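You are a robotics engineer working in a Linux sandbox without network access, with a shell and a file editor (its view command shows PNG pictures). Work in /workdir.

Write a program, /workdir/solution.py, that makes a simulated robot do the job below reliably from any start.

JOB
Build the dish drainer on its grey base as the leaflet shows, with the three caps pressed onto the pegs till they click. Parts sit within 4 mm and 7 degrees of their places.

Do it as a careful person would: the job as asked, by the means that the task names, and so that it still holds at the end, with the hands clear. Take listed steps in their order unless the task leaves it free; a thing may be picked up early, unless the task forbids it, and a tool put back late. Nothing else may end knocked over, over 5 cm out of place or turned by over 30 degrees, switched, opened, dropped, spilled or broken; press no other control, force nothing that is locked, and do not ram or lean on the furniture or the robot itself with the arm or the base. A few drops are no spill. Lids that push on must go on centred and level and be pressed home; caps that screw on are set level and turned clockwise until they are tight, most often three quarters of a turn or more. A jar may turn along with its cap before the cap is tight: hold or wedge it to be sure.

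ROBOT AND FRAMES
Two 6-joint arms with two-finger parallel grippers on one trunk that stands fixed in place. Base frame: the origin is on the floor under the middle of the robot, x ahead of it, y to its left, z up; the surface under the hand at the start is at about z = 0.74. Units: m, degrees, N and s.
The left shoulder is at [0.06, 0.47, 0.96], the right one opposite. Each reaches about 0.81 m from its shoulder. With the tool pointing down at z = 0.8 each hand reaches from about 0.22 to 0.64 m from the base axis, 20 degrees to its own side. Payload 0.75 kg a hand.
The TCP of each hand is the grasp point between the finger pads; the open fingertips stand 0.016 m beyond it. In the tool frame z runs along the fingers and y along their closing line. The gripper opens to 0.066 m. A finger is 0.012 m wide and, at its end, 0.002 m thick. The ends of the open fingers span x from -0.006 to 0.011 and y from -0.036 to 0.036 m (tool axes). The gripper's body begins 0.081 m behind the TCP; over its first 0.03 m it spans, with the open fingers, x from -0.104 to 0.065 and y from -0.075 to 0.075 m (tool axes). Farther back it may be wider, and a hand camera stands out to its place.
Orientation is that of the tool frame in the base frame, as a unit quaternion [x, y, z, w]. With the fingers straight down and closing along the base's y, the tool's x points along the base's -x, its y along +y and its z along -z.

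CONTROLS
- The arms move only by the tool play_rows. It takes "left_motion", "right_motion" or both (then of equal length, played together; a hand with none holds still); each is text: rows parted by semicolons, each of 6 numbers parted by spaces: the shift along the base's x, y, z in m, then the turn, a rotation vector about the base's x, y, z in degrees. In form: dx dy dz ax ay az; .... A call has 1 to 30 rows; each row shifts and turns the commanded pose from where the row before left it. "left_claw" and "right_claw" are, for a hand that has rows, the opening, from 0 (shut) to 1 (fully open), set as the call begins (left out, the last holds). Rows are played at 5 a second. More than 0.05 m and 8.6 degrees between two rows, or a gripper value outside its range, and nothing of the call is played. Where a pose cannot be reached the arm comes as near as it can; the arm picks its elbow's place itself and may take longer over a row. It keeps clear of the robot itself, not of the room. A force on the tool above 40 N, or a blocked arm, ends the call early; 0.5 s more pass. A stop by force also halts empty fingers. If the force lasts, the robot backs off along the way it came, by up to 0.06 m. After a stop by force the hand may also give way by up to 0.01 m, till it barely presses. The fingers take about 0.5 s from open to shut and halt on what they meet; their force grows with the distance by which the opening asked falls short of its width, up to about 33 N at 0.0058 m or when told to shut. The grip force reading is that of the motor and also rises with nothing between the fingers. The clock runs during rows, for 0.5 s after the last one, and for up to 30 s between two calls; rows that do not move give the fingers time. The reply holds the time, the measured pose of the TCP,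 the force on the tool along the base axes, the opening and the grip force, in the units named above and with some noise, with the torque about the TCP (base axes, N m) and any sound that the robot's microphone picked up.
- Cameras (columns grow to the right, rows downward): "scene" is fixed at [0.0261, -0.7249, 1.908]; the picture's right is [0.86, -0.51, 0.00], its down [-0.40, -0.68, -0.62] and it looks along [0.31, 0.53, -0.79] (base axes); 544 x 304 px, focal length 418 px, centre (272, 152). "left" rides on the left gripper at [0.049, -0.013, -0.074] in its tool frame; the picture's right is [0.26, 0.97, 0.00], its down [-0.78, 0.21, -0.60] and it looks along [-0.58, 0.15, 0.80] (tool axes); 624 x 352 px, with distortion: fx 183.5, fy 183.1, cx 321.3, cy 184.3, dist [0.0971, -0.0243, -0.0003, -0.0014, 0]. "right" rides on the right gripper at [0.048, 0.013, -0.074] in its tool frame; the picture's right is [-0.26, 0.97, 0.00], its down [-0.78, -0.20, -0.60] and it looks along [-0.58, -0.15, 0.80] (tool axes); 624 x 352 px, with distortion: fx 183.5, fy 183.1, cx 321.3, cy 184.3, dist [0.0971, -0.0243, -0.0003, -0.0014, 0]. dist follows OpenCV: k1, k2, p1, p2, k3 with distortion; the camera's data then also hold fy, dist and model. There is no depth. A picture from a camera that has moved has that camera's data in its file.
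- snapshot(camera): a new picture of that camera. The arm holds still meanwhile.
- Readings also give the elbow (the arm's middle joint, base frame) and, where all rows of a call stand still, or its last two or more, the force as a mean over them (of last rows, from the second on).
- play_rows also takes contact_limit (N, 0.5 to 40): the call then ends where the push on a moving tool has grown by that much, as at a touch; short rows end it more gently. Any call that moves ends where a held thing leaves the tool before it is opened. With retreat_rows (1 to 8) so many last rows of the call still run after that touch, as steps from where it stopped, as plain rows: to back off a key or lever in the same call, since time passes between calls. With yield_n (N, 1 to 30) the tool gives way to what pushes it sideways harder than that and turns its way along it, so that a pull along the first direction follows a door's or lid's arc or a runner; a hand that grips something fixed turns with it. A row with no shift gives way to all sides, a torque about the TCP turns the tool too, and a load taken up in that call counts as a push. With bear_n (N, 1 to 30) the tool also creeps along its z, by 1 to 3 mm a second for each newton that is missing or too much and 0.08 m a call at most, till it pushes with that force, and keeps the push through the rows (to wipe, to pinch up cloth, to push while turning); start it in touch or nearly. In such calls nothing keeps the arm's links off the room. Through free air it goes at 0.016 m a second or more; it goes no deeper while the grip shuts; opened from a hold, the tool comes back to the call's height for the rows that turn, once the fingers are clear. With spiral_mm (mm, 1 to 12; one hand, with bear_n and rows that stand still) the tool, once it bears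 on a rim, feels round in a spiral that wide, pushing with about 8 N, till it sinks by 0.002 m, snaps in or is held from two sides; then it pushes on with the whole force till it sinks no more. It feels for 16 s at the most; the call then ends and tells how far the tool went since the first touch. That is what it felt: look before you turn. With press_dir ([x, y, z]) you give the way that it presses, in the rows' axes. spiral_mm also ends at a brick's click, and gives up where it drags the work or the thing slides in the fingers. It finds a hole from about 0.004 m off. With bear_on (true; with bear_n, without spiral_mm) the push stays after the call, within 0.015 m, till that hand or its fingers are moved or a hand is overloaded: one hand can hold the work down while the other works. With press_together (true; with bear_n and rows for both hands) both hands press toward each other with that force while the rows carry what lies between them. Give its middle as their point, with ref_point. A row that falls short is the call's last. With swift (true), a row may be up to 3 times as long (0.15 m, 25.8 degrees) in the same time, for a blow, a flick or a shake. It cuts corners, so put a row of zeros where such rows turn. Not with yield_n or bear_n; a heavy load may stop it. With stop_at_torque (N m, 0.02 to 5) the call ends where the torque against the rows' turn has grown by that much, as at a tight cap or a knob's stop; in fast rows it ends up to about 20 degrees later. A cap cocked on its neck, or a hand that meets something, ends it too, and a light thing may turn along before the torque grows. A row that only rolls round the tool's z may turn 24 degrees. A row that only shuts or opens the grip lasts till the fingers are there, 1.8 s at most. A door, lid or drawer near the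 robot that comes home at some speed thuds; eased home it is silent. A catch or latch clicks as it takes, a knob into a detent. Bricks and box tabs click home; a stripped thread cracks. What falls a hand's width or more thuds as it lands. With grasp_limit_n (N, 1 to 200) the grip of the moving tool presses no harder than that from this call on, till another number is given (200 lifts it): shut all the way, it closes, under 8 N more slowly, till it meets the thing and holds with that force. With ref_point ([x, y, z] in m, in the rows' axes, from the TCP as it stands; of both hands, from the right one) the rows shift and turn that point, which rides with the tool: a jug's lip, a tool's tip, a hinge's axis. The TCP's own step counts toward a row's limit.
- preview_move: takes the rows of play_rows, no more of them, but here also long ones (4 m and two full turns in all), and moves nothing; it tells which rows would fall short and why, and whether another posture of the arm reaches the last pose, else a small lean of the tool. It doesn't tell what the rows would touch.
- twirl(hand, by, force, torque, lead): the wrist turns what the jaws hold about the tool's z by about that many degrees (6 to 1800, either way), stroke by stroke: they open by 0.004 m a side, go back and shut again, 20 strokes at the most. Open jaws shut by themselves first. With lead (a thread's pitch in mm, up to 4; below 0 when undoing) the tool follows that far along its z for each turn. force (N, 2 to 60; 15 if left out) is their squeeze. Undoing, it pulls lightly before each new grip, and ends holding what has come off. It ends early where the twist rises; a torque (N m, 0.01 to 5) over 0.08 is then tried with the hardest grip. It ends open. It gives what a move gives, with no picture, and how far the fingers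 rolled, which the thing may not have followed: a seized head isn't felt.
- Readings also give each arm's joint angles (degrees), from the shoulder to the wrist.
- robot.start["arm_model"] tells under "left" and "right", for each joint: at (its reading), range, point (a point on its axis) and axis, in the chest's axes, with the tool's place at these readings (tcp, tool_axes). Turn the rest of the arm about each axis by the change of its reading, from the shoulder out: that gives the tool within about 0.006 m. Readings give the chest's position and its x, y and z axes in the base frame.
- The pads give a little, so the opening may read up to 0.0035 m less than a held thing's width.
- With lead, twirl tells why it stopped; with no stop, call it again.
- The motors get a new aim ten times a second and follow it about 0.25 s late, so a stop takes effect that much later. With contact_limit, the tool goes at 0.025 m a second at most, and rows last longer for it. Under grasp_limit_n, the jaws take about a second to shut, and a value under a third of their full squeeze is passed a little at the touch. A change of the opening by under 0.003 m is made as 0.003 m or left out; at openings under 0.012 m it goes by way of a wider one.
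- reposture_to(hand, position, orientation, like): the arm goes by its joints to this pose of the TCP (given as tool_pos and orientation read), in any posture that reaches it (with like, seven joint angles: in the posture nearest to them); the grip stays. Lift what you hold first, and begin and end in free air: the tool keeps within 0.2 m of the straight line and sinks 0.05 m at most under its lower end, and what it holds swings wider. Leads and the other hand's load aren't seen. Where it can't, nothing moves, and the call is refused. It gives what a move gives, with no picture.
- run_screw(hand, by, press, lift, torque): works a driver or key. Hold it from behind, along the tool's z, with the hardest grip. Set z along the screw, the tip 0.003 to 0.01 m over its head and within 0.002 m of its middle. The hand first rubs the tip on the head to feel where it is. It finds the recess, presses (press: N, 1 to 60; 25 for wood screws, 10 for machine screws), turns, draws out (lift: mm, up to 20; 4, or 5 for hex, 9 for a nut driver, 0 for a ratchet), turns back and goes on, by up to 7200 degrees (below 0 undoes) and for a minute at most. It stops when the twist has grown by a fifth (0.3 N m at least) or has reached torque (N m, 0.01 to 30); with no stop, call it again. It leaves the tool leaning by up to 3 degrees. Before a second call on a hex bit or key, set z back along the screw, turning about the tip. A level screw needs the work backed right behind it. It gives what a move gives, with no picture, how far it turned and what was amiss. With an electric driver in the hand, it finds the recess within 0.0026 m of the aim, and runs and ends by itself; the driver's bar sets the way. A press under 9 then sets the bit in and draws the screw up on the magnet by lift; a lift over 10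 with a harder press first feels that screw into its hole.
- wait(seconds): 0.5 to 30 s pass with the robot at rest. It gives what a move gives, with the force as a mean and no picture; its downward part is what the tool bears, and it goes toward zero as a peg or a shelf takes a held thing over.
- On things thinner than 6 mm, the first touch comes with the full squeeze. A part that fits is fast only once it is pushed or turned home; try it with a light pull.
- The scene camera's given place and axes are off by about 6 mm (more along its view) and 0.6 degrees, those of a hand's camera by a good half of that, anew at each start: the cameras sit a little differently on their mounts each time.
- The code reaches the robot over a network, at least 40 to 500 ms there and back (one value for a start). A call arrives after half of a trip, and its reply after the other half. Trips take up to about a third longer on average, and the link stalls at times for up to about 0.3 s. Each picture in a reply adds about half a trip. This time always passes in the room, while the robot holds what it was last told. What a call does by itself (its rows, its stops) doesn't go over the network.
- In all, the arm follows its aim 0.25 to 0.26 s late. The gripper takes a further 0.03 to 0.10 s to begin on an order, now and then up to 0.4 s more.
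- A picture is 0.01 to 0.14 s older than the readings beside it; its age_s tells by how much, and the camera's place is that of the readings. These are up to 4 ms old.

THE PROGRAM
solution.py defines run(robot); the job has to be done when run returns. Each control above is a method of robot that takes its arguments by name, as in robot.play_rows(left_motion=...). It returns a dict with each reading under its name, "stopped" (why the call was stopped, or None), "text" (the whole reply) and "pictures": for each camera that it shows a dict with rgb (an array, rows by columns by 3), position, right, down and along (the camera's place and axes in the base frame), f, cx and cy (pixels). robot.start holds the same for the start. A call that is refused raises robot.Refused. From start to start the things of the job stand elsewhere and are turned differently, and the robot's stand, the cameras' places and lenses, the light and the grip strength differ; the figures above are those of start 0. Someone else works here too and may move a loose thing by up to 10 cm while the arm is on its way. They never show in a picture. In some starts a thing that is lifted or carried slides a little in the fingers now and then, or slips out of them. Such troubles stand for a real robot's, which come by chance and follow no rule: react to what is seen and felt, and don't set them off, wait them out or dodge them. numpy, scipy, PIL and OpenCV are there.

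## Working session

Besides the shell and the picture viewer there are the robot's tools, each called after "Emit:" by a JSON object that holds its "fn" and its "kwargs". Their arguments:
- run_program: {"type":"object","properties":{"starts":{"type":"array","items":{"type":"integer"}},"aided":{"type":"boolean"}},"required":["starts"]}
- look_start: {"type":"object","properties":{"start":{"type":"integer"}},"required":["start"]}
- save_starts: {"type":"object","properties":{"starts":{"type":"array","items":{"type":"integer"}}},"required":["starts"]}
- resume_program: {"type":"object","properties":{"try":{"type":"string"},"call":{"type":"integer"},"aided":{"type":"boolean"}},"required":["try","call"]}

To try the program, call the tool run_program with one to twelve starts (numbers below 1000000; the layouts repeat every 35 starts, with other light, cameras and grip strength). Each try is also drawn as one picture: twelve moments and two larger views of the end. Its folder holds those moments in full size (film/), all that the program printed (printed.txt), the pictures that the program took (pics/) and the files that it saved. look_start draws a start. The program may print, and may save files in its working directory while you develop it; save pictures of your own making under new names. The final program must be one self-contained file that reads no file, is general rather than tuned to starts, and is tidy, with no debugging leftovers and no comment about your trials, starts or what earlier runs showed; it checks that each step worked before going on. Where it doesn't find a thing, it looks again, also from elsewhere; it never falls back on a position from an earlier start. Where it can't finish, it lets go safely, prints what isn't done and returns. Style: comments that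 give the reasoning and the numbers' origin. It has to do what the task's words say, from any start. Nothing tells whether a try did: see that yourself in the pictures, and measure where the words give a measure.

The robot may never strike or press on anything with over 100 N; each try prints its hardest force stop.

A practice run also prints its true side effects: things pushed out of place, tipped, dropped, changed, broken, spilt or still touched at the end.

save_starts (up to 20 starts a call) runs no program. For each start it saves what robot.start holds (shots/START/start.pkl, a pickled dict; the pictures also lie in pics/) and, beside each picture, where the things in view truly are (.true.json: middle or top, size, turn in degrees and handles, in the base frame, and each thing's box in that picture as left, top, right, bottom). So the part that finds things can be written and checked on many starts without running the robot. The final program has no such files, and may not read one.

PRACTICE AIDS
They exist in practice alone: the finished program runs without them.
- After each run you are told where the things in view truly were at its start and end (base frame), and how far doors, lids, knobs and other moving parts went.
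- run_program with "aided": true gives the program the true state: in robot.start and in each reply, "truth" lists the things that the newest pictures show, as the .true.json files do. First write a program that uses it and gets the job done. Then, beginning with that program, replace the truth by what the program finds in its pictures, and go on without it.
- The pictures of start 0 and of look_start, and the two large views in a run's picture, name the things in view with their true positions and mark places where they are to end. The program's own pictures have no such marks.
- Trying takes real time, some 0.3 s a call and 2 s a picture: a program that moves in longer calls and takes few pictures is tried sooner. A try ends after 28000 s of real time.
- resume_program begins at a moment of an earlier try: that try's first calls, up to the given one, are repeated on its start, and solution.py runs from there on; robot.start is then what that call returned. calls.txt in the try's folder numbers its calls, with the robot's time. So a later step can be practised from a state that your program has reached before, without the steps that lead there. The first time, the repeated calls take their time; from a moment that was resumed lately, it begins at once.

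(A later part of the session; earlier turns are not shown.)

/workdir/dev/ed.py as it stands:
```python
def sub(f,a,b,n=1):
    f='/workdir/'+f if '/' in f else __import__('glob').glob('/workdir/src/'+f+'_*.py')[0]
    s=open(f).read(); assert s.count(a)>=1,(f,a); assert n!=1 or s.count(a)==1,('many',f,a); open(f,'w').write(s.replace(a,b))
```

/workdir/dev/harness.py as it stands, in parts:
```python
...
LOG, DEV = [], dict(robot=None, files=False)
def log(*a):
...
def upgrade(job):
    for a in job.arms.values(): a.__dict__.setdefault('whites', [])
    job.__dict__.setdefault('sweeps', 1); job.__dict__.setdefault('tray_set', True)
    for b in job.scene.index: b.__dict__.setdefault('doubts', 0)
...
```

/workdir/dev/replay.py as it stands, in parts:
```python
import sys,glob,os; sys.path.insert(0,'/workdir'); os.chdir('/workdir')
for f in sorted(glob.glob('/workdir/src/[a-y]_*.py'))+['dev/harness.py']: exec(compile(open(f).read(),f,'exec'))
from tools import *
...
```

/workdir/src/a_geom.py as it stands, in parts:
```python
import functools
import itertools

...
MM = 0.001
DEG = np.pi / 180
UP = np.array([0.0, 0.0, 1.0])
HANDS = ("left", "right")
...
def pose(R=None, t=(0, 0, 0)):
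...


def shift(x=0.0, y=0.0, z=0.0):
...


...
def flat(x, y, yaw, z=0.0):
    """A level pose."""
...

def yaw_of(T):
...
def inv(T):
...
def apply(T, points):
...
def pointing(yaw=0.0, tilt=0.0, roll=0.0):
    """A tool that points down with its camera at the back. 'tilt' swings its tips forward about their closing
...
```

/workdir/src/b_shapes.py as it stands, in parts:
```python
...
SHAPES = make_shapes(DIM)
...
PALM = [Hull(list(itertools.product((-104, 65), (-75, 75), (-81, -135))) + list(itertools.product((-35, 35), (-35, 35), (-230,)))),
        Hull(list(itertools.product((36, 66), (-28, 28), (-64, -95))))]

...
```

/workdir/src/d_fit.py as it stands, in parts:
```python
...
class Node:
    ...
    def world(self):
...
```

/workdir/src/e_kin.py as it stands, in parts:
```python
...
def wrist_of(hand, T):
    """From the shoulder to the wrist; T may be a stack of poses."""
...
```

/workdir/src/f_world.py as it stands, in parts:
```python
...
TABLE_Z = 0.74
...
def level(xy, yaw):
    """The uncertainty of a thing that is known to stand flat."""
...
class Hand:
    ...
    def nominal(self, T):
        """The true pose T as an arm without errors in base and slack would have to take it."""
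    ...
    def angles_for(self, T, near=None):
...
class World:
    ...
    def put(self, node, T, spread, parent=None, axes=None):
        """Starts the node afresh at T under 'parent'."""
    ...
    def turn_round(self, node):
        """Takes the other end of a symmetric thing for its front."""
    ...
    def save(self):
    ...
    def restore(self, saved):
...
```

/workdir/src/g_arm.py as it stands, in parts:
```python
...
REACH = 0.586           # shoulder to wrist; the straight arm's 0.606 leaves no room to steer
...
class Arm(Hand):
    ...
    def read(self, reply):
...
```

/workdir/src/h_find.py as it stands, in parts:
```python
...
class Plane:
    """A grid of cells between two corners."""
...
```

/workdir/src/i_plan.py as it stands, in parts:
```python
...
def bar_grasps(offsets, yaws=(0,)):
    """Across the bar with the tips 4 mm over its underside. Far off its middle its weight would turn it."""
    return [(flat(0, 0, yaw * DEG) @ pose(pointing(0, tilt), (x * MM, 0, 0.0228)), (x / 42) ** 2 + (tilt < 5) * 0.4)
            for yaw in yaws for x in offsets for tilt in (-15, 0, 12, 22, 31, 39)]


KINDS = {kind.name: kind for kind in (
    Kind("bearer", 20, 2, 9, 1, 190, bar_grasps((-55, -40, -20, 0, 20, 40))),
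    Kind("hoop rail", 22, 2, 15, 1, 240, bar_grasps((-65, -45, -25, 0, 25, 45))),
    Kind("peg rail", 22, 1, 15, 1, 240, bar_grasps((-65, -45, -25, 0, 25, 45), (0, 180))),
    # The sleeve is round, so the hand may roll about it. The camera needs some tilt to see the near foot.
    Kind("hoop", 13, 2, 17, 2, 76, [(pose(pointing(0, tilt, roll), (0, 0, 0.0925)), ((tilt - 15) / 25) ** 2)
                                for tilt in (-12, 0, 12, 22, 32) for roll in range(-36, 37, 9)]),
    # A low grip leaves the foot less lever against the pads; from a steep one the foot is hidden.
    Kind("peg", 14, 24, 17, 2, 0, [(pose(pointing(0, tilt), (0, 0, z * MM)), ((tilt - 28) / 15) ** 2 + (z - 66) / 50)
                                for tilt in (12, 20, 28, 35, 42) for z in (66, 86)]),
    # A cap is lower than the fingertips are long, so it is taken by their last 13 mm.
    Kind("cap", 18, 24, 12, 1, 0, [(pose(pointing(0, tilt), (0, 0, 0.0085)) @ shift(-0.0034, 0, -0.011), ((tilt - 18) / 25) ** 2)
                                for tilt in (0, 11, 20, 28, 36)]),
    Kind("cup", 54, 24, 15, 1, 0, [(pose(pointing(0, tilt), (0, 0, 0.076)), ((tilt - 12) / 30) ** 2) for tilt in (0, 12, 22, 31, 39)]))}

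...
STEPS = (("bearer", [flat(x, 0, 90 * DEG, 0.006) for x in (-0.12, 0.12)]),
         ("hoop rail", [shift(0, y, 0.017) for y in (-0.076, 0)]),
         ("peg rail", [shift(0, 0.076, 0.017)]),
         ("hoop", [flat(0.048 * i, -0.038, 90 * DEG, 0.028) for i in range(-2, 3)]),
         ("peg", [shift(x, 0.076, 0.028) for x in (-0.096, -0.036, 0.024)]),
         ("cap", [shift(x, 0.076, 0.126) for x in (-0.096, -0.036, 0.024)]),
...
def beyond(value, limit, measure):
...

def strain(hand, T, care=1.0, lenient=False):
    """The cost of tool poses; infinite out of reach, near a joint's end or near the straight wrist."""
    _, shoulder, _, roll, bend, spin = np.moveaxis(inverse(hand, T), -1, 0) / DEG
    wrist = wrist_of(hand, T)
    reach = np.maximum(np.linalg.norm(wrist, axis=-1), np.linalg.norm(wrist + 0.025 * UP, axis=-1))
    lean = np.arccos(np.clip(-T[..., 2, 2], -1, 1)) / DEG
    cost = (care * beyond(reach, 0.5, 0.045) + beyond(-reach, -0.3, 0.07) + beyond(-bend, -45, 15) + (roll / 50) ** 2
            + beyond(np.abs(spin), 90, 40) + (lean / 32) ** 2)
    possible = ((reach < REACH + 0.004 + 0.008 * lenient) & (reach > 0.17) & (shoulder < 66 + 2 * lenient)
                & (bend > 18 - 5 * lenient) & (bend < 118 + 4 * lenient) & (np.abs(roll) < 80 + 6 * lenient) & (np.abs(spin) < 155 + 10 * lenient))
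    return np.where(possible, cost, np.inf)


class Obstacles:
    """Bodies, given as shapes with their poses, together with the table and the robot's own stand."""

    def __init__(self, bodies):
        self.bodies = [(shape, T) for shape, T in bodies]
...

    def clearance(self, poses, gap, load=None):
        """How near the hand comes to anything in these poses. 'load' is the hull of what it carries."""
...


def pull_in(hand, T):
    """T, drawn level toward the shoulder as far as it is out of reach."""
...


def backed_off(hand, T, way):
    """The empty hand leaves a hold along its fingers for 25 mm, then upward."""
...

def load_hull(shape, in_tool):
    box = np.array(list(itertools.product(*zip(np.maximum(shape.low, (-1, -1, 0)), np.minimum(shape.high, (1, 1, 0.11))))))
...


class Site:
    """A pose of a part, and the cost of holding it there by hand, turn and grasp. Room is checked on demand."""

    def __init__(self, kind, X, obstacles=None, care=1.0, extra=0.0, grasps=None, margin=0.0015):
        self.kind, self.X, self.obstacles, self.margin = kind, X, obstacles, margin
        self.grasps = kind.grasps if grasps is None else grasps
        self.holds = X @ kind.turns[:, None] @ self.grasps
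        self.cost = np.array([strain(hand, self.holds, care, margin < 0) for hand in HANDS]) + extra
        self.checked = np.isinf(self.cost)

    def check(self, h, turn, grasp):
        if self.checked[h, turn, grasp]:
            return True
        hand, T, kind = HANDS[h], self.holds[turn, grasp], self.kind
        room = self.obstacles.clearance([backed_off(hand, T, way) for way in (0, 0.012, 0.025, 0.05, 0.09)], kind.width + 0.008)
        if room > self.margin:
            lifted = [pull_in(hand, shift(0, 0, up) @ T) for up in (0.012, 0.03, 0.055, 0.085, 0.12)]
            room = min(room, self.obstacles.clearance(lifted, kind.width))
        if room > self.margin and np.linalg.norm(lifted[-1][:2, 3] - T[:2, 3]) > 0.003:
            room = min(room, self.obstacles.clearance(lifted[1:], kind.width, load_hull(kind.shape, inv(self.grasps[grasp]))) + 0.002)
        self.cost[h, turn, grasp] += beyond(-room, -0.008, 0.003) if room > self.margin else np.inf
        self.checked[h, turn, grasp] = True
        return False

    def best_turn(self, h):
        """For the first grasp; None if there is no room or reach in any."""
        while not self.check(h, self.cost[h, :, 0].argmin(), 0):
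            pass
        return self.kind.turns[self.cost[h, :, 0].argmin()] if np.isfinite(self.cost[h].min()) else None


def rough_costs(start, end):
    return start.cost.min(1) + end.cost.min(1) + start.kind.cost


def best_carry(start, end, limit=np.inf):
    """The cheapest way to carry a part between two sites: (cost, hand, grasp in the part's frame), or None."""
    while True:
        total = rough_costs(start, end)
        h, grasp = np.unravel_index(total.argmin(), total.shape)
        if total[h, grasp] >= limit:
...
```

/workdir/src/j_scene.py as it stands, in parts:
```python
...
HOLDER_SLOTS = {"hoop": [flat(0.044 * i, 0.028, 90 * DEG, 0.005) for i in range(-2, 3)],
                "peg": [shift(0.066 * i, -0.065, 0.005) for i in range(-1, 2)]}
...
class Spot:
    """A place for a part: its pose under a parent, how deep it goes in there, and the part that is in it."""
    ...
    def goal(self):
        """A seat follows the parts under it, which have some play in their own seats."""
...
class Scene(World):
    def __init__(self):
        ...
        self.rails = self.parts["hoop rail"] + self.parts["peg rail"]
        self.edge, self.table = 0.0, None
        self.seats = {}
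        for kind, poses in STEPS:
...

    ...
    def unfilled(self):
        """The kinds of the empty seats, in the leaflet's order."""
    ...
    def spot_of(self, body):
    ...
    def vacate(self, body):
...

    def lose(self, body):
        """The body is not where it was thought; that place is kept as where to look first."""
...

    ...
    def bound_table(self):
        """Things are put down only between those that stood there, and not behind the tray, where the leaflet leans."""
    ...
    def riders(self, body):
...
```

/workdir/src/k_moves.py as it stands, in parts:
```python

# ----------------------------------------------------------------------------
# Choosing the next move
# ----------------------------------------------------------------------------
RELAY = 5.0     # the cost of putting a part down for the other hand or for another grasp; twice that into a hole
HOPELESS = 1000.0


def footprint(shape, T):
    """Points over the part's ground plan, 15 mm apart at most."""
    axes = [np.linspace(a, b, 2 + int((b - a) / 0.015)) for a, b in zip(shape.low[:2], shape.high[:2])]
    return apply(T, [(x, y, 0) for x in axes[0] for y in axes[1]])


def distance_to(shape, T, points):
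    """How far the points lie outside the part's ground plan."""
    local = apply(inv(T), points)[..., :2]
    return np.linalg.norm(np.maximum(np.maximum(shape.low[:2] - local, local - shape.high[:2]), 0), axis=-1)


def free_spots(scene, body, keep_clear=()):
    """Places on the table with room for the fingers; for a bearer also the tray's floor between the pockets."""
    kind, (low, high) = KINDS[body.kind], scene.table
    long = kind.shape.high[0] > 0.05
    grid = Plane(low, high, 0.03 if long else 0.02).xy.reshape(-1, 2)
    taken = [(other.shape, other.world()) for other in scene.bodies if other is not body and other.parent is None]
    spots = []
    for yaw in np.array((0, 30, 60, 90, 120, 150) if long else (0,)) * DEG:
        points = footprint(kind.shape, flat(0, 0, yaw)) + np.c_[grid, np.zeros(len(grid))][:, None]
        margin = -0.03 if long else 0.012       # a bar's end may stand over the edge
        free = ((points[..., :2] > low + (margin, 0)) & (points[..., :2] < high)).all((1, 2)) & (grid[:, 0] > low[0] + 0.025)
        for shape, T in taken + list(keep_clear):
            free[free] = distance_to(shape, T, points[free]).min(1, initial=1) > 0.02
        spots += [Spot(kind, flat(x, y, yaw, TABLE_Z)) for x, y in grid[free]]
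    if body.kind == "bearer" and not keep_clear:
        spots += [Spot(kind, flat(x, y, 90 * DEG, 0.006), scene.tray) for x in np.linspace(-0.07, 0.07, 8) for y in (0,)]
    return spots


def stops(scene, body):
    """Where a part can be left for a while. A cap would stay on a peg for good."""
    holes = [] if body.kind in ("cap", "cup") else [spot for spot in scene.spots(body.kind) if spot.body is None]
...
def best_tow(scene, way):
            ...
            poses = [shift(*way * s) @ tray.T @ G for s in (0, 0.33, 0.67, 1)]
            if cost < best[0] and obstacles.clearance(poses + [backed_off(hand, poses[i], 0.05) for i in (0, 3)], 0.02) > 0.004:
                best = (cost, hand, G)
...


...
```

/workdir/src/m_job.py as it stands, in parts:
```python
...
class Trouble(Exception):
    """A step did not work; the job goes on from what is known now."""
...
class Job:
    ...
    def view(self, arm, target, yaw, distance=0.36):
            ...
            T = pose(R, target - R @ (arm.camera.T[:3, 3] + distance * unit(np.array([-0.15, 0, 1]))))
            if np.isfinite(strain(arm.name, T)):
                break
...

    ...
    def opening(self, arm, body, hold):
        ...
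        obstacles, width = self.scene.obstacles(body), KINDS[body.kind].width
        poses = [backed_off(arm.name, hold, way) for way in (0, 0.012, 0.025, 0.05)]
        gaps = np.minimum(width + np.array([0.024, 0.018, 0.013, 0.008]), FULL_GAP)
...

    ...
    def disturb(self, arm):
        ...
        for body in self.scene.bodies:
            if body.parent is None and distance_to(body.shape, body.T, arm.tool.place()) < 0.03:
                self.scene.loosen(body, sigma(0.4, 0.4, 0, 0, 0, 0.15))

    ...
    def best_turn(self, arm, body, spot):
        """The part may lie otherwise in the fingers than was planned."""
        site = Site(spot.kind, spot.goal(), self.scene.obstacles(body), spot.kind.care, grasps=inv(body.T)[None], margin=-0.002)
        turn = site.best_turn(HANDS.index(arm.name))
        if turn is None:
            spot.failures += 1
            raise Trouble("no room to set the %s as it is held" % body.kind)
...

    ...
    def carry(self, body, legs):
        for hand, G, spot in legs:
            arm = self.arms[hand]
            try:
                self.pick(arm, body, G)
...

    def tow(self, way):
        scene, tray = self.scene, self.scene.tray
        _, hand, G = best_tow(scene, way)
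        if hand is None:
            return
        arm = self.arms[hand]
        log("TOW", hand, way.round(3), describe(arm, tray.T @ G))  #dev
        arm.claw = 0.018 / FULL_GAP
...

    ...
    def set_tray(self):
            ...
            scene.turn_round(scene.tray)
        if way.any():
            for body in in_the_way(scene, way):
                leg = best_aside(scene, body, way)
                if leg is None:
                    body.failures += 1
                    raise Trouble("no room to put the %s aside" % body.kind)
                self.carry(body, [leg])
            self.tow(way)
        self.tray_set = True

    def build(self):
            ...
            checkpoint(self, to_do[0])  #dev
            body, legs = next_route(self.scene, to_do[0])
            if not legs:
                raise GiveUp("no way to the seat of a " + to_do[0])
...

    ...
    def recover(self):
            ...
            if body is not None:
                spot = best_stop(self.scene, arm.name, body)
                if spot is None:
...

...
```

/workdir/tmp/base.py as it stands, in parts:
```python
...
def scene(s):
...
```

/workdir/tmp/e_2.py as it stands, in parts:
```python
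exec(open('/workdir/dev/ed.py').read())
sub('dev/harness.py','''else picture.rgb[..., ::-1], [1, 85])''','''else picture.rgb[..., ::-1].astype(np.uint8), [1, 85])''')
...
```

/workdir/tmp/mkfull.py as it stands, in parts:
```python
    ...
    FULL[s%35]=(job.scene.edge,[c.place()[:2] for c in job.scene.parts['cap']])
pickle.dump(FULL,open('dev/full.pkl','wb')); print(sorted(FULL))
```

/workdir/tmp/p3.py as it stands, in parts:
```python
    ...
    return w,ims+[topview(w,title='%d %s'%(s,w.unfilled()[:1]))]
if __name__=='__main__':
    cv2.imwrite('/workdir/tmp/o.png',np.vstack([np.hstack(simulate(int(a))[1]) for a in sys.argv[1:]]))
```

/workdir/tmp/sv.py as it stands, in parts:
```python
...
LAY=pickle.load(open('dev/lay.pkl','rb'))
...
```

View /workdir/tmp/o.png

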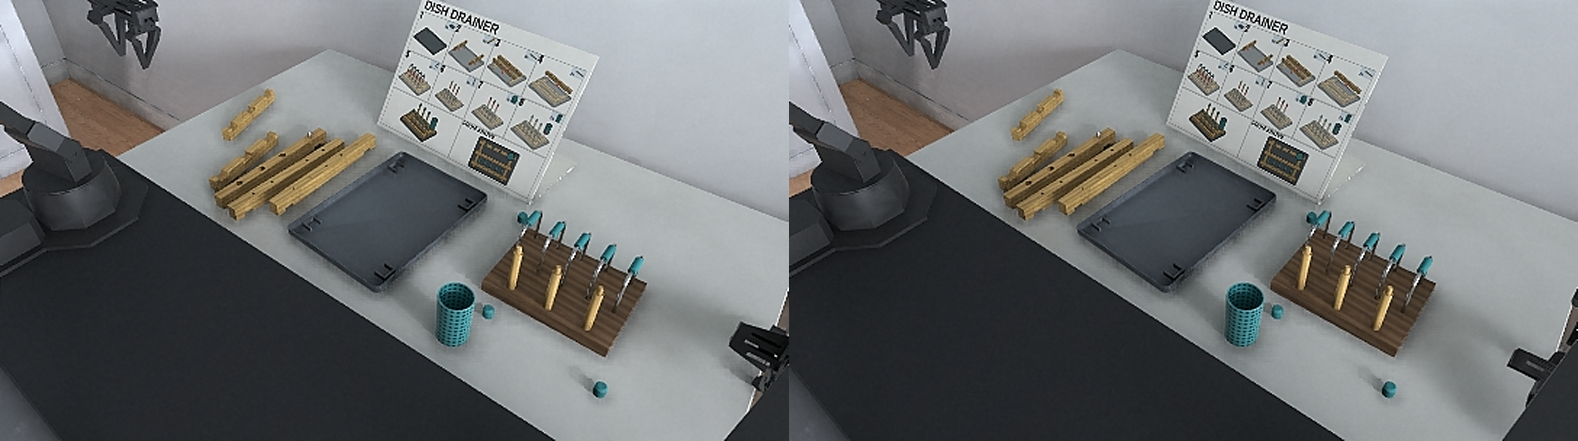

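```bash
cd /workdir; cat > tmp/e_3.py <<'EOF'
exec(open('/workdir/dev/ed.py').read())
sub('b','''(36, 66), (-28, 28), (-64, -95)''','''(36, 56), (-28, 28), (-70, -95)''')
s=open('/workdir/src/i_plan.py').read()
s=s[:s.index('def strain(')]+'''def strain(arm, T, care=1.0, lenient=False):
    """The cost of tool poses; infinite out of reach, near a joint's end or near the straight wrist."""
    _, shoulder, _, roll, bend, spin = np.moveaxis(arm.angles_for(T), -1, 0) / DEG
    wrist = wrist_of(arm.name, arm.nominal(T))
    reach = np.maximum(np.linalg.norm(wrist, axis=-1), np.linalg.norm(wrist + 0.025 * UP, axis=-1))
    lean = np.arccos(np.clip(-T[..., 2, 2], -1, 1)) / DEG
    cost = (care * (beyond(reach, 0.5, 0.045) + beyond(reach, REACH, 0.002)) + beyond(-reach, -0.3, 0.07) + beyond(shoulder, 65, 1)
            + beyond(-bend, -45, 15) + (roll / 50) ** 2 + beyond(np.abs(spin), 90, 40) + (lean / 32) ** 2)
    possible = ((reach < REACH + 0.008 + 0.004 * lenient) & (reach > 0.17) & (shoulder < 69 + lenient) & (bend > 18 - 5 * lenient)
                & (bend < 118 + 4 * lenient) & (np.abs(roll) < 80 + 6 * lenient) & (np.abs(spin) < 155 + 10 * lenient))
    return np.where(possible, cost, np.inf)


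'''+s[s.index('class Obstacles:'):s.index('def pull_in(')]+'''def backed_off(arm, T, way):
    """The empty hand leaves a hold along its fingers for 25 mm, then upward."""
    return arm.pull_in(shift(0, 0, max(way - 0.025, 0)) @ T @ shift(0, 0, -min(way, 0.025)), 0.012 * (way < 0.03))


'''+s[s.index('def load_hull('):s.index('class Site:')]+'''class Site:
    """A pose of a part, and the cost of holding it there by arm, turn and grasp. Room is checked on demand."""

    def __init__(self, arms, kind, X, obstacles=None, seated=False, grasps=None, margin=0.0015):
        self.arms, self.kind, self.obstacles, self.margin = list(arms), kind, obstacles, margin
        self.grasps = kind.grasps if grasps is None else grasps
        self.holds = X @ kind.turns[:, None] @ self.grasps
        self.cost = np.array([strain(arm, self.holds, kind.care if seated else 1.0, margin < 0) for arm in self.arms])
        self.checked = np.isinf(self.cost)

    def check(self, a, grasp):
        """Whether the cheapest turn for this arm and grasp has been checked; if not, it is now."""
        turn = self.cost[a, :, grasp].argmin()
        if self.checked[a, turn, grasp]:
            return True
        arm, T, kind = self.arms[a], self.holds[turn, grasp], self.kind
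        room = self.obstacles.clearance([T], kind.width + 0.008)
        if room > self.margin:
            room = min(room, self.obstacles.clearance([backed_off(arm, T, way) for way in (0.012, 0.025, 0.05, 0.09)], kind.width + 0.008))
        if room > self.margin:
            lifted = [arm.pull_in(shift(0, 0, up) @ T, 0.01 * (up < 0.04)) for up in (0.012, 0.03, 0.055, 0.085, 0.12)]
            room = min(room, self.obstacles.clearance(lifted, kind.width))
        if room > self.margin and np.linalg.norm(lifted[-1][:2, 3] - T[:2, 3]) > 0.003:
            room = min(room, self.obstacles.clearance(lifted[1:], kind.width, load_hull(kind.shape, inv(self.grasps[grasp]))) + 0.002)
        self.cost[a, turn, grasp] += beyond(-room, -0.008, 0.003) if room > self.margin else np.inf
        self.checked[a, turn, grasp] = True
        return False

    def best_hold(self):
        """Its cost and its turn."""
        while True:
            a, turn, grasp = np.unravel_index(self.cost.argmin(), self.cost.shape)
            if self.check(a, grasp):
                return self.cost[a, turn, grasp], self.kind.turns[turn]


def best_legs(start, end, relays=(), tolls=(), limit=np.inf, fewest=1):
    """The cheapest way to carry a part from site to site, in up to three legs by way of the relays. It is sought as if
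    there were room everywhere, and anew whenever a hold on it turns out tight. Returns the cost and the legs,
    each as arm, grasp in the part's frame and number of the relay (None for the end)."""
    sites, kind = [*relays, start, end], start.kind
    cost = np.array([site.cost.min(1).ravel() for site in sites])
    grasping = np.tile(kind.cost, len(start.arms))
    for _ in range(2500):
        held, laid = [cost[-2] + grasping], []
        for _ in range(2 * bool(relays)):
            laid.append((held[-1] + cost[:-2]).min(1) + tolls)
            held.append((laid[-1][:, None] + cost[:-2]).min(0) + grasping)
        totals = (np.array(held) + cost[-1]).min(1)
        last = fewest - 1 + totals[fewest - 1:].argmin()
        if totals[last] >= limit:
            break
        legs, to = [], -1
        for leg in range(last, -1, -1):
            hold = (held[leg] + cost[to]).argmin()
            source = (laid[leg - 1] + cost[:-2, hold]).argmin() if leg else -2
            legs.insert(0, (source, to, *divmod(hold, len(kind.cost))))
            to = source
        holds = sorted((i, a, grasp) for source, to, a, grasp in legs for i in (source, to))
        tight = next((i for i, a, grasp in holds if not sites[i].check(a, grasp)), None)
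        if tight is None:
            return totals[last], [(start.arms[a], kind.turns[sites[source].cost[a, :, grasp].argmin()] @ kind.grasps[grasp],
                                   None if to < 0 else to) for source, to, a, grasp in legs]
        cost[tight] = sites[tight].cost.min(1).ravel()
    return np.inf, []
'''
open('/workdir/src/i_plan.py','w').write(s)
sub('i','''for tilt in (-15, 0, 12, 22, 31, 39)]


KINDS''','''for tilt in (-15, 0, 12, 22, 31, 39, 47)]


KINDS''')
sub('i','''for tilt in (-12, 0, 12, 22, 32) for roll''','''for tilt in (-12, 0, 12, 22, 32, 40) for roll''')
sub('i','''for tilt in (12, 20, 28, 35, 42) for z''','''for tilt in (12, 20, 28, 35, 42, 49) for z''')
sub('i','''shift(-0.0034, 0, -0.011), ((tilt - 18) / 25) ** 2)
                                for tilt in (0, 11, 20, 28, 36)]),''','''shift(-0.0034, 0, -0.011), ((tilt - 18) / 25) ** 2)
                                for tilt in (0, 11, 20, 28, 36, 43)]
         + [(pose(pointing(0, tilt), (0, 0, 0.0115)) @ shift(-0.0005, 0, -0.0135), 8.0) for tilt in (43, 49)]),''')

open('/workdir/src/k_moves.py','w').write('''

# ----------------------------------------------------------------------------
# Choosing the next move
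# ----------------------------------------------------------------------------
RELAY = 5.0     # the cost of putting a part down for the other hand or for another grasp
HOPELESS = 300.0


def filling(shape, T):
    """Points all through the box round a part, 15 mm apart at most."""
    axes = [np.linspace(a, b, 2 + int((b - a) / 0.015)) for a, b in zip(np.maximum(shape.low, (-1, -1, 0)), shape.high)]
    return apply(T, list(itertools.product(*axes)))


def distance_to(shape, T, points):
    """How far the points lie outside the box round a part."""
    local = apply(inv(T), points)
    return np.linalg.norm(np.maximum(np.maximum(shape.low - local, local - shape.high), 0), axis=-1)


def free_spots(scene, body, keep_clear=()):
    """Places on the table with room for the fingers; for a bearer also the tray's floor between the pockets."""
    kind, (low, high) = KINDS[body.kind], scene.table
    long = kind.shape.high[0] > 0.05
    grid = Plane(low, high, 0.03 if long else 0.02).xy.reshape(-1, 2)
    taken = [(other.shape, other.world()) for other in scene.bodies if other is not body and other.parent is None]
    spots = []
    for yaw in np.array((0, 30, 60, 90, 120, 150) if long else (0,)) * DEG:
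        points = filling(kind.shape, flat(0, 0, yaw, TABLE_Z))
        points = points[points[:, 2] < TABLE_Z + MM] + np.c_[grid, np.zeros(len(grid))][:, None]
        margin = -0.03 if long else 0.012       # a bar's end may stand over the edge
        free = ((points[..., :2] > low + (margin, 0)) & (points[..., :2] < high)).all((1, 2)) & (grid[:, 0] > low[0] + 0.025)
        for shape, T in taken + list(keep_clear):
            free[free] = distance_to(shape, T, points[free]).min(1, initial=1) > 0.02
        spots += [Spot(kind, flat(x, y, yaw, TABLE_Z)) for x, y in grid[free]]
    if body.kind == "bearer" and not keep_clear:
        spots += [Spot(kind, flat(x, 0, 90 * DEG, 0.006), scene.tray) for x in np.linspace(-0.07, 0.07, 8)]
    return spots


def stops(scene, body):
    """Where a part can be left for a while. A cap would stay on a peg for good, and a hoop stands only in holes."""
    holes = [] if body.kind in ("cap", "cup") else [spot for spot in scene.spots(body.kind) if spot.body is None]
    return holes + ([] if body.kind == "hoop" else free_spots(scene, body))


def toll(spot):
    """A hole is hard to hit, and a peg that stands on the table falls over easily."""
    return RELAY * (2 if spot.entry else 3 if spot.kind.name == "peg" else 1)


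def site_of(scene, body, spot=None, obstacles=None):
    """Where the body is, or would be in the spot. After failures there, chance picks among the better grasps."""
    place = body if spot is None else spot
    site = Site(scene.hands.values(), KINDS[body.kind], body.world() if spot is None else spot.goal(), obstacles,
                spot is not None and spot.entry, margin=scene.margin)
    if place.failures:
        site.cost += place.failures * (1 + 3 * np.random.default_rng(place.failures).random((2, 1, site.cost.shape[2])))
    return site


def rough_cost(start, end):
    return (start.cost.min(1) + end.cost.min(1) + start.kind.cost).min()


def best_route(scene, bodies, seat):
    """The cheapest way of one of these parts into the seat, straight or by way of other spots.
    Returns the cost, the part and the legs, each as arm, grasp and spot."""
    best, seats = (HOPELESS, None, []), scene.seats[seat.kind.name]
    ends = {body: [site_of(scene, body, spot, obstacles) for spot in (None, seat)]
            for body in bodies for obstacles in [scene.obstacles(body)]}
    for relayed in (False, True):
        for body in sorted(bodies, key=lambda body: rough_cost(*ends[body])):
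            # A part taken from another seat leaves that to be filled again.
            start, end = ends[body]
            extra, spots = 3 * RELAY * (scene.spot_of(body) in seats), []
            if relayed:
                if extra or best[0] < RELAY + start.best_hold()[0] + end.best_hold()[0]:
                    continue
                spots = [spot for spot in stops(scene, body) if spot is not seat]
            relays = [site_of(scene, body, spot, start.obstacles) for spot in spots]
            cost, legs = best_legs(start, end, relays, [toll(spot) for spot in spots], best[0] - extra - 0.5 * relayed)
            if legs:
                best = (cost + extra, body, [(arm, G, seat if i is None else spots[i]) for arm, G, i in legs])
    return best


def next_route(scene, name):
    """The hardest seat comes first, while the hand has most room and the others can serve as relays."""
    seats, parts = scene.seats[name], scene.parts[name]
    loose = [body for body in parts if scene.spot_of(body) not in seats]
    starts = [site_of(scene, body) for body in loose]

    def hardness(seat):
        end = site_of(scene, loose[0], seat)
        return min(min(rough_cost(start, end) for start in starts), 50) + end.cost.min()

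    order = sorted(seats, key=hardness, reverse=True)
    for i, seat in enumerate(order):
        if seat.body is None:
            easier = [other.body for other in order[i + 1:] if other.body is not None and name != "cap"]
            route = best_route(scene, loose + easier, seat)
            if route[2]:
                return route
    return HOPELESS, None, []


def build_cost(scene, starts, T):
    """Roughly what the whole job costs with the tray at T, if nothing is in the hands' way."""
    total = 0.0
    for name, seats in STEPS:
        kind = KINDS[name]
        ends = [Site(scene.hands.values(), kind, T @ seat, seated=True) for seat in seats]
        direct = np.array([[rough_cost(start, end) for end in ends] for start in starts[name]])
        alone = [np.array([(site.cost.min(1) + kind.cost).min() for site in sites]) for sites in (starts[name], ends)]
        relayed = alone[0][:, None] + alone[1] + RELAY * (3.5 if name in HOLDER_SLOTS else 1.8)
        cost = np.minimum(np.minimum(direct, relayed), HOPELESS)
        total += cost[linear_sum_assignment(cost)].sum()
    return total


def swept(scene, way):
    """The tray's poses along a straight way."""
    return [(scene.tray.shape, shift(*way * s) @ scene.tray.T) for s in np.linspace(0, 1, 2 + int(np.linalg.norm(way) / 0.02))[1:]]


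def in_the_way(scene, way):
    """The things that the tray would come within 12 mm of, unless it is that near them already and stays so."""
    things = []
    for body in scene.bodies:
        if body.parent is None and body is not scene.tray and np.linalg.norm(body.place() - scene.tray.place()) < 0.5:
            points = filling(body.shape, body.T)
            now = distance_to(scene.tray.shape, scene.tray.T, points).min()
            if min(distance_to(shape, T, points).min() for shape, T in swept(scene, way)) < min(now - 0.001, 0.012):
                things.append(body)
    return things


def obstacles_later(scene, body, way):
    """The things on the table, and the drainer as it will stand when this body's turn comes."""
    T, before = shift(*way) @ scene.tray.T, list(scene.seats)[:list(scene.seats).index(body.kind)]
    return Obstacles([(scene.tray.shape, T)] + [(SHAPES[name], T @ seat.T) for name in before for seat in scene.seats[name]]
                     + [(one.shape, one.world()) for one in scene.bodies if one not in (body, scene.tray) and one.kind not in before])


def to_put_aside(scene, way):
    """What is in the tray's way, and what the drainer would hem in."""
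    things = in_the_way(scene, way)
    for body in scene.parts["cap"] + scene.parts["cup"]:
        if body not in things and body.parent is None and np.linalg.norm(body.place() - scene.tray.place() - way) < 0.3:
            now, later = (site_of(scene, body, None, obstacles).best_hold()[0]
                          for obstacles in (scene.obstacles(body), obstacles_later(scene, body, way)))
            if later > now + RELAY:
                things.append(body)
    return things


def best_aside(scene, body, way):
    """The cost and the leg that takes the body out of the tray's way, to where it can be taken up again."""
    kind, later = KINDS[body.kind], obstacles_later(scene, body, way)
    start = site_of(scene, body, None, scene.obstacles(body))
    ends = [Site(start.arms, kind, shift(*way) @ scene.tray.T @ seat.T, later, True) for seat in scene.seats[body.kind]]
    spots, both = free_spots(scene, body, swept(scene, way)), Obstacles(start.obstacles.bodies + later.bodies)
    relays = [site_of(scene, body, spot, both) for spot in spots]
    cost, legs = best_legs(start, min(ends, key=lambda end: end.cost.min()), relays, [RELAY] * len(spots), HOPELESS, 2) if spots else (0, [])
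    return (cost, (*legs[0][:2], spots[legs[0][2]])) if legs else (HOPELESS, None)


def best_tow(scene, way):
    """The tray follows straight if its rim is pulled where the way from its middle crosses it, but for
    the corners and the pockets. Returns cost, arm and grasp."""
    tray, half = scene.tray, scene.tray.shape.high[:2] - 0.0015
    ahead = way[:2] @ tray.T[:2, :2]
    point = ahead / np.abs(ahead / half).max()
    on_end = abs(point[0]) / half[0] > abs(point[1]) / half[1]
    point[int(on_end)] = np.clip(point[int(on_end)], -0.08, 0.08)
    grasps = np.array([pose(pointing(90 * on_end + yaw, tilt), (*point, 0.027)) for yaw in (0, 180) for tilt in (0, 10, 20, 30, 38)])
    obstacles, best = scene.obstacles(tray), (HOPELESS, None, None)
    for arm in scene.hands.values():
        for G, cost in zip(grasps, sum(strain(arm, T @ grasps) for T in (tray.T, shift(*way) @ tray.T)) / 2):
            poses = [shift(*way * s) @ tray.T @ G for s in (0, 0.33, 0.67, 1)]
            if cost < best[0] and obstacles.clearance(poses + [backed_off(arm, poses[i], 0.05) for i in (0, 3)], 0.02) > 0.004:
                best = (cost, arm, G)
    return best


def rehearse(scene, way, turn, limit):
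    """Goes through the whole job in thought and returns its cost."""
    with scene.imagined():
        total = 0.0
        if turn:
            scene.turn_round(scene.tray)
        for body in to_put_aside(scene, way):
            cost, leg = best_aside(scene, body, way)
            if leg is None:
                return np.inf
            total += cost / 2
            scene.imagine(body, leg[2])
        if way.any():
            total += best_tow(scene, way)[0]
            scene.tray.T = shift(*way) @ scene.tray.T
        while total < limit and (to_do := scene.unfilled()):
            cost, body, legs = next_route(scene, to_do[0])
            log("  think", to_do[0], "%.0f" % cost, *[leg[0].name[0] for leg in legs])  #dev
            if not legs:
                return total + HOPELESS * len(to_do)
            total += cost
            scene.imagine(body, legs[-1][2])
        return total


def plan_tray(scene):
    """Both arms are short for this table. Returns how far the tray is best pulled, and whether the drainer
    is best built in it turned round: the tray's ends are alike, but the leaflet has the peg rail at the back."""
    tray = scene.tray
    starts = {name: [site_of(scene, body) for body in scene.parts[name]] for name in KINDS}
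    front = filling(tray.shape, tray.T)[:, 0].min()
    room, options = front - scene.edge, []
    pulls = np.unique(np.r_[np.linspace(0, max(room, 0), 5), np.maximum(room + np.array([0.02, 0.038, 0.055]), 0)])
    for dx, dy in itertools.product(pulls, np.linspace(-0.1, 0.1, 9)):
        way = np.array([-dx, dy, 0])
        things = in_the_way(scene, way)
        for turn in (0, np.pi)[:1 if scene.riders(tray) else 2]:
            T = shift(*way) @ tray.T @ flat(0, 0, turn)
            # The tray may stand over the table's edge as far as nothing that is pushed home tips it. The stand begins at 0.17.
            steady = all((T @ seat)[0, 3] > scene.edge + (0.015 if name == "cap" else -0.015) for name, seats in STEPS for seat in seats)
            if scene.holder not in things and (not way.any() or steady and T[0, 3] > scene.edge + 0.07 and front - dx > 0.18):
                effort = 4 * way.any() + 30 * np.linalg.norm(way) + 400 * max(dx - room, 0) + 80 * (T[0, 1] < -0.5)
                options.append((effort + 2 * RELAY * len(things) + build_cost(scene, starts, T), effort, way, turn))
    best = (np.inf, np.zeros(3), 0)
    for tried, (least, effort, way, turn) in enumerate(sorted(options, key=lambda option: option[0])):
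        if least > best[0] - RELAY or tried > (5 if best[0] < HOPELESS else 15):
            break
        cost = effort + rehearse(scene, way, turn, best[0] - effort)
        log(" rehearsed %.0f %.0f" % (least, cost), way.round(3), turn)  #dev
        best = min(best, (cost, way, turn), key=lambda option: option[0])
    log("tray plan %.0f" % best[0], best[1].round(3), best[2], "room %.3f" % room)  #dev
    return best[1:]


def best_stop(scene, arm, body):
    """Where a part that is still held after some trouble goes best: into a seat, else somewhere to be taken anew."""
    seats = [seat for seat in scene.seats[body.kind] if seat.body is None and seat in scene.spots(body.kind)]
    obstacles, best, options = scene.obstacles(body), (np.inf, None), []
    for spot in seats + [spot for spot in stops(scene, body) if spot not in seats]:
        site = Site([arm], spot.kind, spot.goal(), obstacles, spot.entry, inv(body.T)[None], scene.margin)
        site.cost += (spot not in seats) * toll(spot) + 2 * RELAY * spot.failures + 5 * np.linalg.norm(spot.goal()[:3, 3] - body.place())
        options.append((site, spot))
    for site, spot in sorted(options, key=lambda option: option[0].cost.min()):
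        if site.cost.min() < best[0]:
            best = min(best, (site.best_hold()[0], spot), key=lambda option: option[0])
    return best[1]
''')
sub('a','import functools\n','import contextlib\nimport functools\n')
sub('j','''        self.edge, self.table = 0.0, None
''','''        self.edge, self.table, self.margin = 0.0, None, 0.0015
''')
sub('j','''    def lose(self, body):''','''    @contextlib.contextmanager
    def imagined(self):
        saved = self.save()
        spots = {spot: spot.body for spots in (*self.seats.values(), *self.slots.values()) for spot in spots}
        yield
        self.restore(saved)
        for spot, body in spots.items():
            spot.body = body

    def imagine(self, body, spot):
        self.vacate(body)
        body.T, body.parent, spot.body = spot.T, spot.parent, body

    def lose(self, body):''')
import re
s=open('/workdir/src/m_job.py').read()
s=s.replace('strain(arm.name,','strain(arm,').replace('backed_off(arm.name,','backed_off(arm,').replace('backed_off(hand,','backed_off(arm,').replace('best_stop(self.scene, arm.name, body)','best_stop(self.scene, arm, body)')
open('/workdir/src/m_job.py','w').write(s)
sub('m','''        site = Site(spot.kind, spot.goal(), self.scene.obstacles(body), spot.kind.care, grasps=inv(body.T)[None], margin=-0.002)
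        turn = site.best_turn(HANDS.index(arm.name))
        if turn is None:
''','''        cost, turn = Site([arm], spot.kind, spot.goal(), self.scene.obstacles(body), True, inv(body.T)[None], -0.002).best_hold()
        if np.isinf(cost):
''')
sub('m','''        for hand, G, spot in legs:
            arm = self.arms[hand]
''','''        for arm, G, spot in legs:
''')
sub('m','''        _, hand, G = best_tow(scene, way)
        if hand is None:
            return
        arm = self.arms[hand]
        log("TOW", hand,''','''        _, arm, G = best_tow(scene, way)
        if arm is None:
            return
        log("TOW", arm.name,''')
sub('m','''        if way.any():
            for body in in_the_way(scene, way):
                leg = best_aside(scene, body, way)
                if leg is None:
                    body.failures += 1
                    raise Trouble("no room to put the %s aside" % body.kind)
                self.carry(body, [leg])
            self.tow(way)
''','''        for body in to_put_aside(scene, way):
            _, leg = best_aside(scene, body, way)
            if leg is None:
                body.failures += 1
                raise Trouble("no room to put the %s aside" % body.kind)
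            self.carry(body, [leg])
        if way.any():
            self.tow(way)
''')
sub('m','''            body, legs = next_route(self.scene, to_do[0])
''','''            cost, body, legs = next_route(self.scene, to_do[0])
            log("route %s %.1f" % (to_do[0], cost))  #dev
''')
sub('m','''distance_to(body.shape, body.T, arm.tool.place()) < 0.03''','''distance_to(body.shape, body.T, arm.tool.place()) < 0.04''')
sub('dev/harness.py','''    job.__dict__.setdefault('sweeps', 1);''','''    job.scene.__dict__.setdefault('margin', 0.0015); job.__dict__.setdefault('sweeps', 1);''')
EOF
python3 tmp/e_3.py; cat > tmp/p2.py <<'EOF'
from sv import *
import replay
EDGE={23:.362,3:.218,8:.219,34:.178,33:.361,32:.181,6:.318,27:.219}
CAPS={23:[(.43,-.07),(.48,-.09),(.48,-.34)],3:[(.39,-.27),(.29,-.45),(.55,-.09)],8:[(.36,-.16),(.34,-.36),(.6,-.1)],34:[(.35,-.17),(.22,-.46),(.32,-.34)],33:[(.445,-.245),(.445,-.165),(.395,-.035)],32:[(.22,-.1),(.59,-.255),(.42,-.4)],6:[(.35,.02),(.36,-.04),(.4,-.33)],27:[(.28,-.16),(.29,-.1),(.27,.04)]}
FULL=pickle.load(open('dev/full.pkl','rb'))
if FULL[17][1][2][0]>.7 or FULL[17][1][1][0]>.7: FULL[17]=(FULL[17][0],[(.238,-.09),(.312,-.202),(.408,-.386)])
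class Rb: start=pickle.load(open('runs/034_start43/start.pkl','rb'))
def true_scene(s):
    w=Scene(); n={}; w.hands={h:Arm(w,h,Rb) for h in HANDS}
    B=[b for b in LAY[s] if b[0]!='cap']; tray=[T for k,T in B if k=='tray'][0]
    w.edge=FULL[s][0] if s in FULL else EDGE.get(s,tray[0,3]-.21)
    caps=FULL[s][1] if s in FULL else CAPS.get(s) or [T[:2,3] for k,T in LAY[s] if k=='cap'][:1]
    caps=list(caps)+[(w.edge+.04,y) for y in (-.5,-.44,-.56)][:3-len(caps)]
    for k,T in B+[('cap',shift(*c,.74)) for c in caps]:
        b=w.parts[k][n.setdefault(k,0)]; n[k]+=1; w.put(b,T,level(1,1))
    for k,sl in w.slots.items():
        for b,x in zip(w.parts[k],sl): w.put(b,x.T,level(1,1),w.holder); x.body=b
    w.bound_table(); return w
def simulate(s):
    w=true_scene(s); t=time.time(); LOG.clear(); way,turn=plan_tray(w); out=[LOG[-1][10:],'(%d)'%sum('rehears' in l for l in LOG)]; t1=time.time()-t
    if turn: w.turn_round(w.tray)
    for b in to_put_aside(w,way):
        c,leg=best_aside(w,b,way); out.append('aside %s %s'%(b.kind,leg and leg[2].T[:2,3].round(2)))
        if leg: w.imagine(b,leg[2])
    if way.any(): out.append('tow %.0f'%best_tow(w,way)[0]); w.tray.T=shift(*way)@w.tray.T
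    out.append('T%s %d |'%(w.tray.T[:2,3].round(2),yaw_of(w.tray.T)/DEG)); last=None
    while w.unfilled():
        name=w.unfilled()[0]; c,b,legs=next_route(w,name)
        out.append((name[0]+name[-1]+':')*(name!=last)+('%.0f'%c+''.join(l[0].name[0].upper() for l in legs) if legs else 'FAIL')); last=name
        if not legs: break
        w.imagine(b,legs[-1][2])
    print(s,*out,'%.0f+%.0fs'%(t1,time.time()-t-t1),flush=True); return w
if __name__=='__main__':
  for s in [int(a) for a in sys.argv[1:]] or range(35): simulate(s)
EOF
cat > tmp/pall.sh <<'EOF'
cd /workdir/tmp; export OMP_NUM_THREADS=1
python3 p2.py $(seq 0 2 34) > p2a.txt 2>&1 & python3 p2.py $(seq 1 2 34) > p2b.txt 2>&1; wait; cat p2a.txt p2b.txt | sort -n | sed 's/3.141592653589793/pi/' | cut -c1-230
EOF
bash tmp/pall.sh
```

```text
0 109 [-0.129 -0.025 0.] 0 room 0.129 (3) aside cap [0.55 0.54] aside cap [0.55 0.5 ] tow 0 T[0.39 0.07] -89 | br:5L 0L hl:1L 0L pl:2L hp:10R 6R 3R 1R 1R pg:16L 12R 7R cp:4L 3L 19RL cp:2R 30+10s
1 111 [-0.115 -0.075 0.] 0 room 0.060 (4) aside cup [ 0.36 -0.25] tow 1 T[0.43 0.01] 180 | br:7L 1L hl:2L 0L pl:13LL hp:10R 7R 4R 3R 2R pg:3R 1R 2R cp:5R 4R 13R cp:0R 7+2s
2 62 [-0.04 -0.025 0.] 0 room 0.053 (4) tow 1 T[ 0.36 -0.03] -93 | br:8LR 0L hl:1L 3L pl:6L hp:3R 1R 0R 0R 0R pg:6R 3R 2R cp:8R 6R 6R cp:0R 7+3s
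3 58 [-0. 0. 0.] 0 room 0.034 (6) T[ 0.36 -0.02] -93 | br:8LR 0L hl:2L 1L pl:6L hp:3R 1R 1R 0R 0R pg:8R 3R 2R cp:9R 6R 7R cp:0R 15+3s
4 81 [-0.088 -0.05 0.] 0 room 0.117 (6) aside cap [0.56 0.4 ] tow 0 T[ 0.37 -0.01] -92 | br:8LR 1L hl:2L 1L pl:6L hp:3R 1R 1R 0R 0R pg:9R 4R 2R cp:6R 4L 18RR cp:1R 30+6s
5 99 [-0.092 0. 0.] 0 room 0.072 (2) aside cap [ 0.54 -0.62] aside cap [ 0.54 -0.58] tow 0 T[ 0.42 -0.06] -93 | br:11LR 1L hl:5L 2L pl:13L hp:3R 1R 0R 0R 0R pg:8R 4R 2R cp:9R 6R 10R cp:0R 18+8s
6 113 [-0.1 -0.05 0.] 0 room 0.080 (1) aside cap [0.56 0.32] aside cap [0.52 0.32] tow 1 T[ 0.42 -0.01] -88 | br:10LR 0L hl:2L 1L pl:11LL hp:7R 3R 2R 2R 2R pg:17R 8R 4R cp:7R 5L 4L cp:1R 8+7s
7 101 [-0.158 -0.05 0.] 0 room 0.120 (3) aside cup [ 0.46 -0.29] tow 1 T[ 0.41 -0.06] -92 | br:10LR 1L hl:5L 3L pl:14LL hp:2R 1R 1R 2R 2R pg:7R 3R 1R cp:9R 6R 4R cp:0R 11+2s
8 77 [-0.057 -0.05 0.] 0 room 0.057 (6) tow 1 T[0.39 0.06] 176 | br:4L 0L hl:1L 1L pl:3L hp:12R 9R 7R 5R 4R pg:3R 2R 2R cp:5R 5R 7R cp:0R 10+2s
9 65 [-0.066 -0.025 0.] 0 room 0.088 (4) aside cap [0.55 0.38] aside cap [0.55 0.42] tow 0 T[ 0.36 -0.02] -90 | br:8LR 1L hl:3L 1L pl:5L hp:3R 1R 0R 0R 0R pg:7R 3R 2R cp:5R 4L 3L cp:0R 19+5s
10 115 [-0.164 -0.075 0.] 0 room 0.126 (5) aside cap [ 0.46 -0.3 ] aside cap [ 0.46 -0.4 ] tow 2 T[ 0.4  -0.03] -89 | br:9LR 0L hl:2L 1L pl:7L hp:4R 2R 2R 3R 3R pg:9R 4R 2R cp:10R 7R 4R cp:0R 29+8s
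11 71 [-0.037 -0.05 0.] 0 room 0.017 (6) tow 0 T[0.37 0.02] 177 | br:5L 0L hl:1L 0L pl:4L hp:8R 5R 3R 2R 2R pg:2R 1R 2R cp:6R 5R 10R cp:0R 10+1s
12 51 [-0.042 0. 0.] 0 room 0.056 (3) tow 2 T[ 0.35 -0.06] -87 | br:8LR 1L hl:2L 2L pl:6L hp:1R 1R 0R 0R 0R pg:4R 2R 2R cp:6R 5R 5R cp:0R 6+2s
13 71 [-0.049 -0.025 0.] 0 room 0.098 (5) aside cap [ 0.51 -0.53] tow 1 T[ 0.35 -0.05] -97 | br:8LR 1L hl:2L 2L pl:8L hp:3R 1R 1R 0R 0R pg:6R 3R 2R cp:7R 6R 10R cp:1R 20+3s
14 81 [-0.037 0. 0.] 0 room 0.017 (2) tow 0 T[0.39 0.06] 166 | br:5L 0L hl:1L 1L pl:2L hp:10R 8R 8R 7R 6R pg:2R 1R 1R cp:4R 4R 4R cp:0R 2+2s
15 744 [-0.045 0. 0.] 0 room 0.045 (16) tow 0 T[0.46 0.14] -86 | br:3L 0L hl:1L 1L pl:3L hp:16RL 16RL 11R 7R 7R pg:13L 19RL 19RL cp:12RL 11RL FAIL 46+3s
16 64 [-0.073 0. 0.] 0 room 0.097 (5) tow 0 T[ 0.36 -0.02] -92 | br:8LR 1L hl:2L 2L pl:5L hp:3R 1R 1R 0R 0R pg:8R 3R 2R cp:9R 7R 6R cp:0R 15+3s
17 74 [-0.021 -0.025 0.] pi room 0.041 (4) tow 1 T[0.38 0.08] -172 | br:1L 1L hl:1L 1L pl:2L hp:11L 11R 8R 4R 3R pg:5R 3R 2R cp:6L 5R 4R cp:1R 7+2s
18 115 [-0.101 -0.025 0.] pi room 0.046 (5) aside cap [ 0.61 -0.47] tow 0 T[ 0.45 -0.01] 174 | br:16LR 1L hl:4L 1L pl:14LL hp:10R 7R 5R 3R 2R pg:3R 1R 1R cp:5R 3R 3R cp:0R 13+3s
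19 107 [-0.146 0. 0.] 0 room 0.126 (2) aside cap [0.62 0.53] aside cap [0.6  0.45] tow 1 T[ 0.42 -0.02] -93 | br:10LR 1L hl:3L 1L pl:8L hp:5R 2R 1R 1R 2R pg:13R 7R 3R cp:6L 5R 4L cp:1R 23+11s
20 96 [-0.024 -0.025 0.] 0 room 0.097 (6) tow 0 T[0.41 0.03] -87 | br:10LR 1L hl:2L 1L pl:6L hp:8R 5R 2R 1R 0R pg:18RL 10R 6R cp:9L 6L 6L cp:2R 36+4s
21 86 [-0.114 -0.025 0.] pi room 0.094 (6) tow 0 T[ 0.39 -0.03] -89 | br:9LR 1L hl:2L 1L pl:6L hp:3R 1R 1R 1R 1R pg:8R 4R 2R cp:10R 8R 11R cp:1R 21+3s
22 66 [-0.047 0.025 0.] 0 room 0.094 (9) tow 0 T[ 0.37 -0.06] -89 | br:8LR 1L hl:2L 2L pl:6L hp:1R 1R 0R 0R 0R pg:5R 2R 2R cp:8R 11R 9R cp:0R 16+1s
23 inf [0. 0. 0.] 0 room 0.147 (16) T[0.62 0.1 ] -90 | br:2L FAIL 3+0s
24 87 [-0.129 0. 0.] 0 room 0.091 (3) tow 0 T[ 0.41 -0.06] -88 | br:9LR 1L hl:3L 2L pl:10L hp:2R 1R 0R 1R 2R pg:7R 3R 2R cp:9R 7R 5R cp:0R 11+3s
25 182 [-0.085 -0.025 0.] 0 room 0.085 (3) aside cap [0.55 0.55] tow 0 T[0.47 0.11] -86 | br:6L 0L hl:1L 0L pl:3L hp:16RL 16RL 11R 6R 8R pg:21RL 20RL 20RL cp:6L 14RL 14RL cp:8R 23+8s
26 74 [-0.04 -0.025 0.] pi room 0.040 (4) tow 0 T[0.38 0.04] 176 | br:4L 0L hl:1L 1L pl:3L hp:10R 7R 5R 4R 3R pg:2R 1R 2R cp:8R 9R 8R cp:0R 6+2s
27 90 [-0.079 -0.025 0.] 0 room 0.106 (3) aside cap [0.48 0.66] tow 0 T[0.36 0.12] -88 | br:2L 1L hl:1L 1L pl:1L hp:9L 12RL 6R 3R 1R pg:5L 10L 10R cp:3L 4L 8L cp:3R 18+6s
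28 71 [-0.037 -0.025 0.] pi room 0.037 (6) tow 0 T[ 0.38 -0.03] 174 | br:9LR 3L hl:3L 1L pl:15LL hp:4R 2R 2R 1R 1R pg:2R 2R 2R cp:4R 8R 9R cp:0R 11+2s
29 98 [-0.07 -0.025 0.] pi room 0.094 (6) tow 0 T[0.36 0.04] -91 | br:8LR 1L hl:1L 1L pl:3L hp:6R 3R 1R 0R 0R pg:14R 7R 3R cp:13R 19RR 10R cp:1R 31+8s
30 2475 [-0.08 0. 0.] 0 room 0.080 (16) aside cap [0.51 0.55] tow 0 T[0.46 0.13] -84 | br:4L 0L hl:1L 1L pl:3L hp:17RL 16RL 14R 8R FAIL 32+2s
31 93 [-0.132 -0.025 0.] pi room 0.094 (4) tow 1 T[ 0.4  -0.04] -91 | br:10LR 4L hl:3L 1L pl:7L hp:3R 1R 1R 1R 2R pg:8R 3R 2R cp:10R 7R 5R cp:0R 17+4s
32 69 [-0.016 -0.025 0.] pi room 0.021 (6) tow 0 T[0.36 0.1 ] 176 | br:2L 3L hl:1L 1L pl:1L hp:3L 7L 11R 8R 8R pg:4R 2R 2R cp:5L 4R 4R cp:0R 13+2s
33 171 [-0.155 -0.025 0.] 0 room 0.117 (5) aside cap [ 0.42 -0.33] aside cap [0.6  0.59] tow 2 T[0.44 0.01] -92 | br:11LR 0L hl:2L 4L pl:6L hp:8R 5R 2R 2R 2R pg:23RL 11R 6R cp:8R 6L 22R cp:8R 42+9s
34 4212 [-0.064 0. 0.] pi room 0.128 (16) tow 0 T[0.37 0.05] -96 | br:4L 1L hl:1L FAIL 24+0s
```

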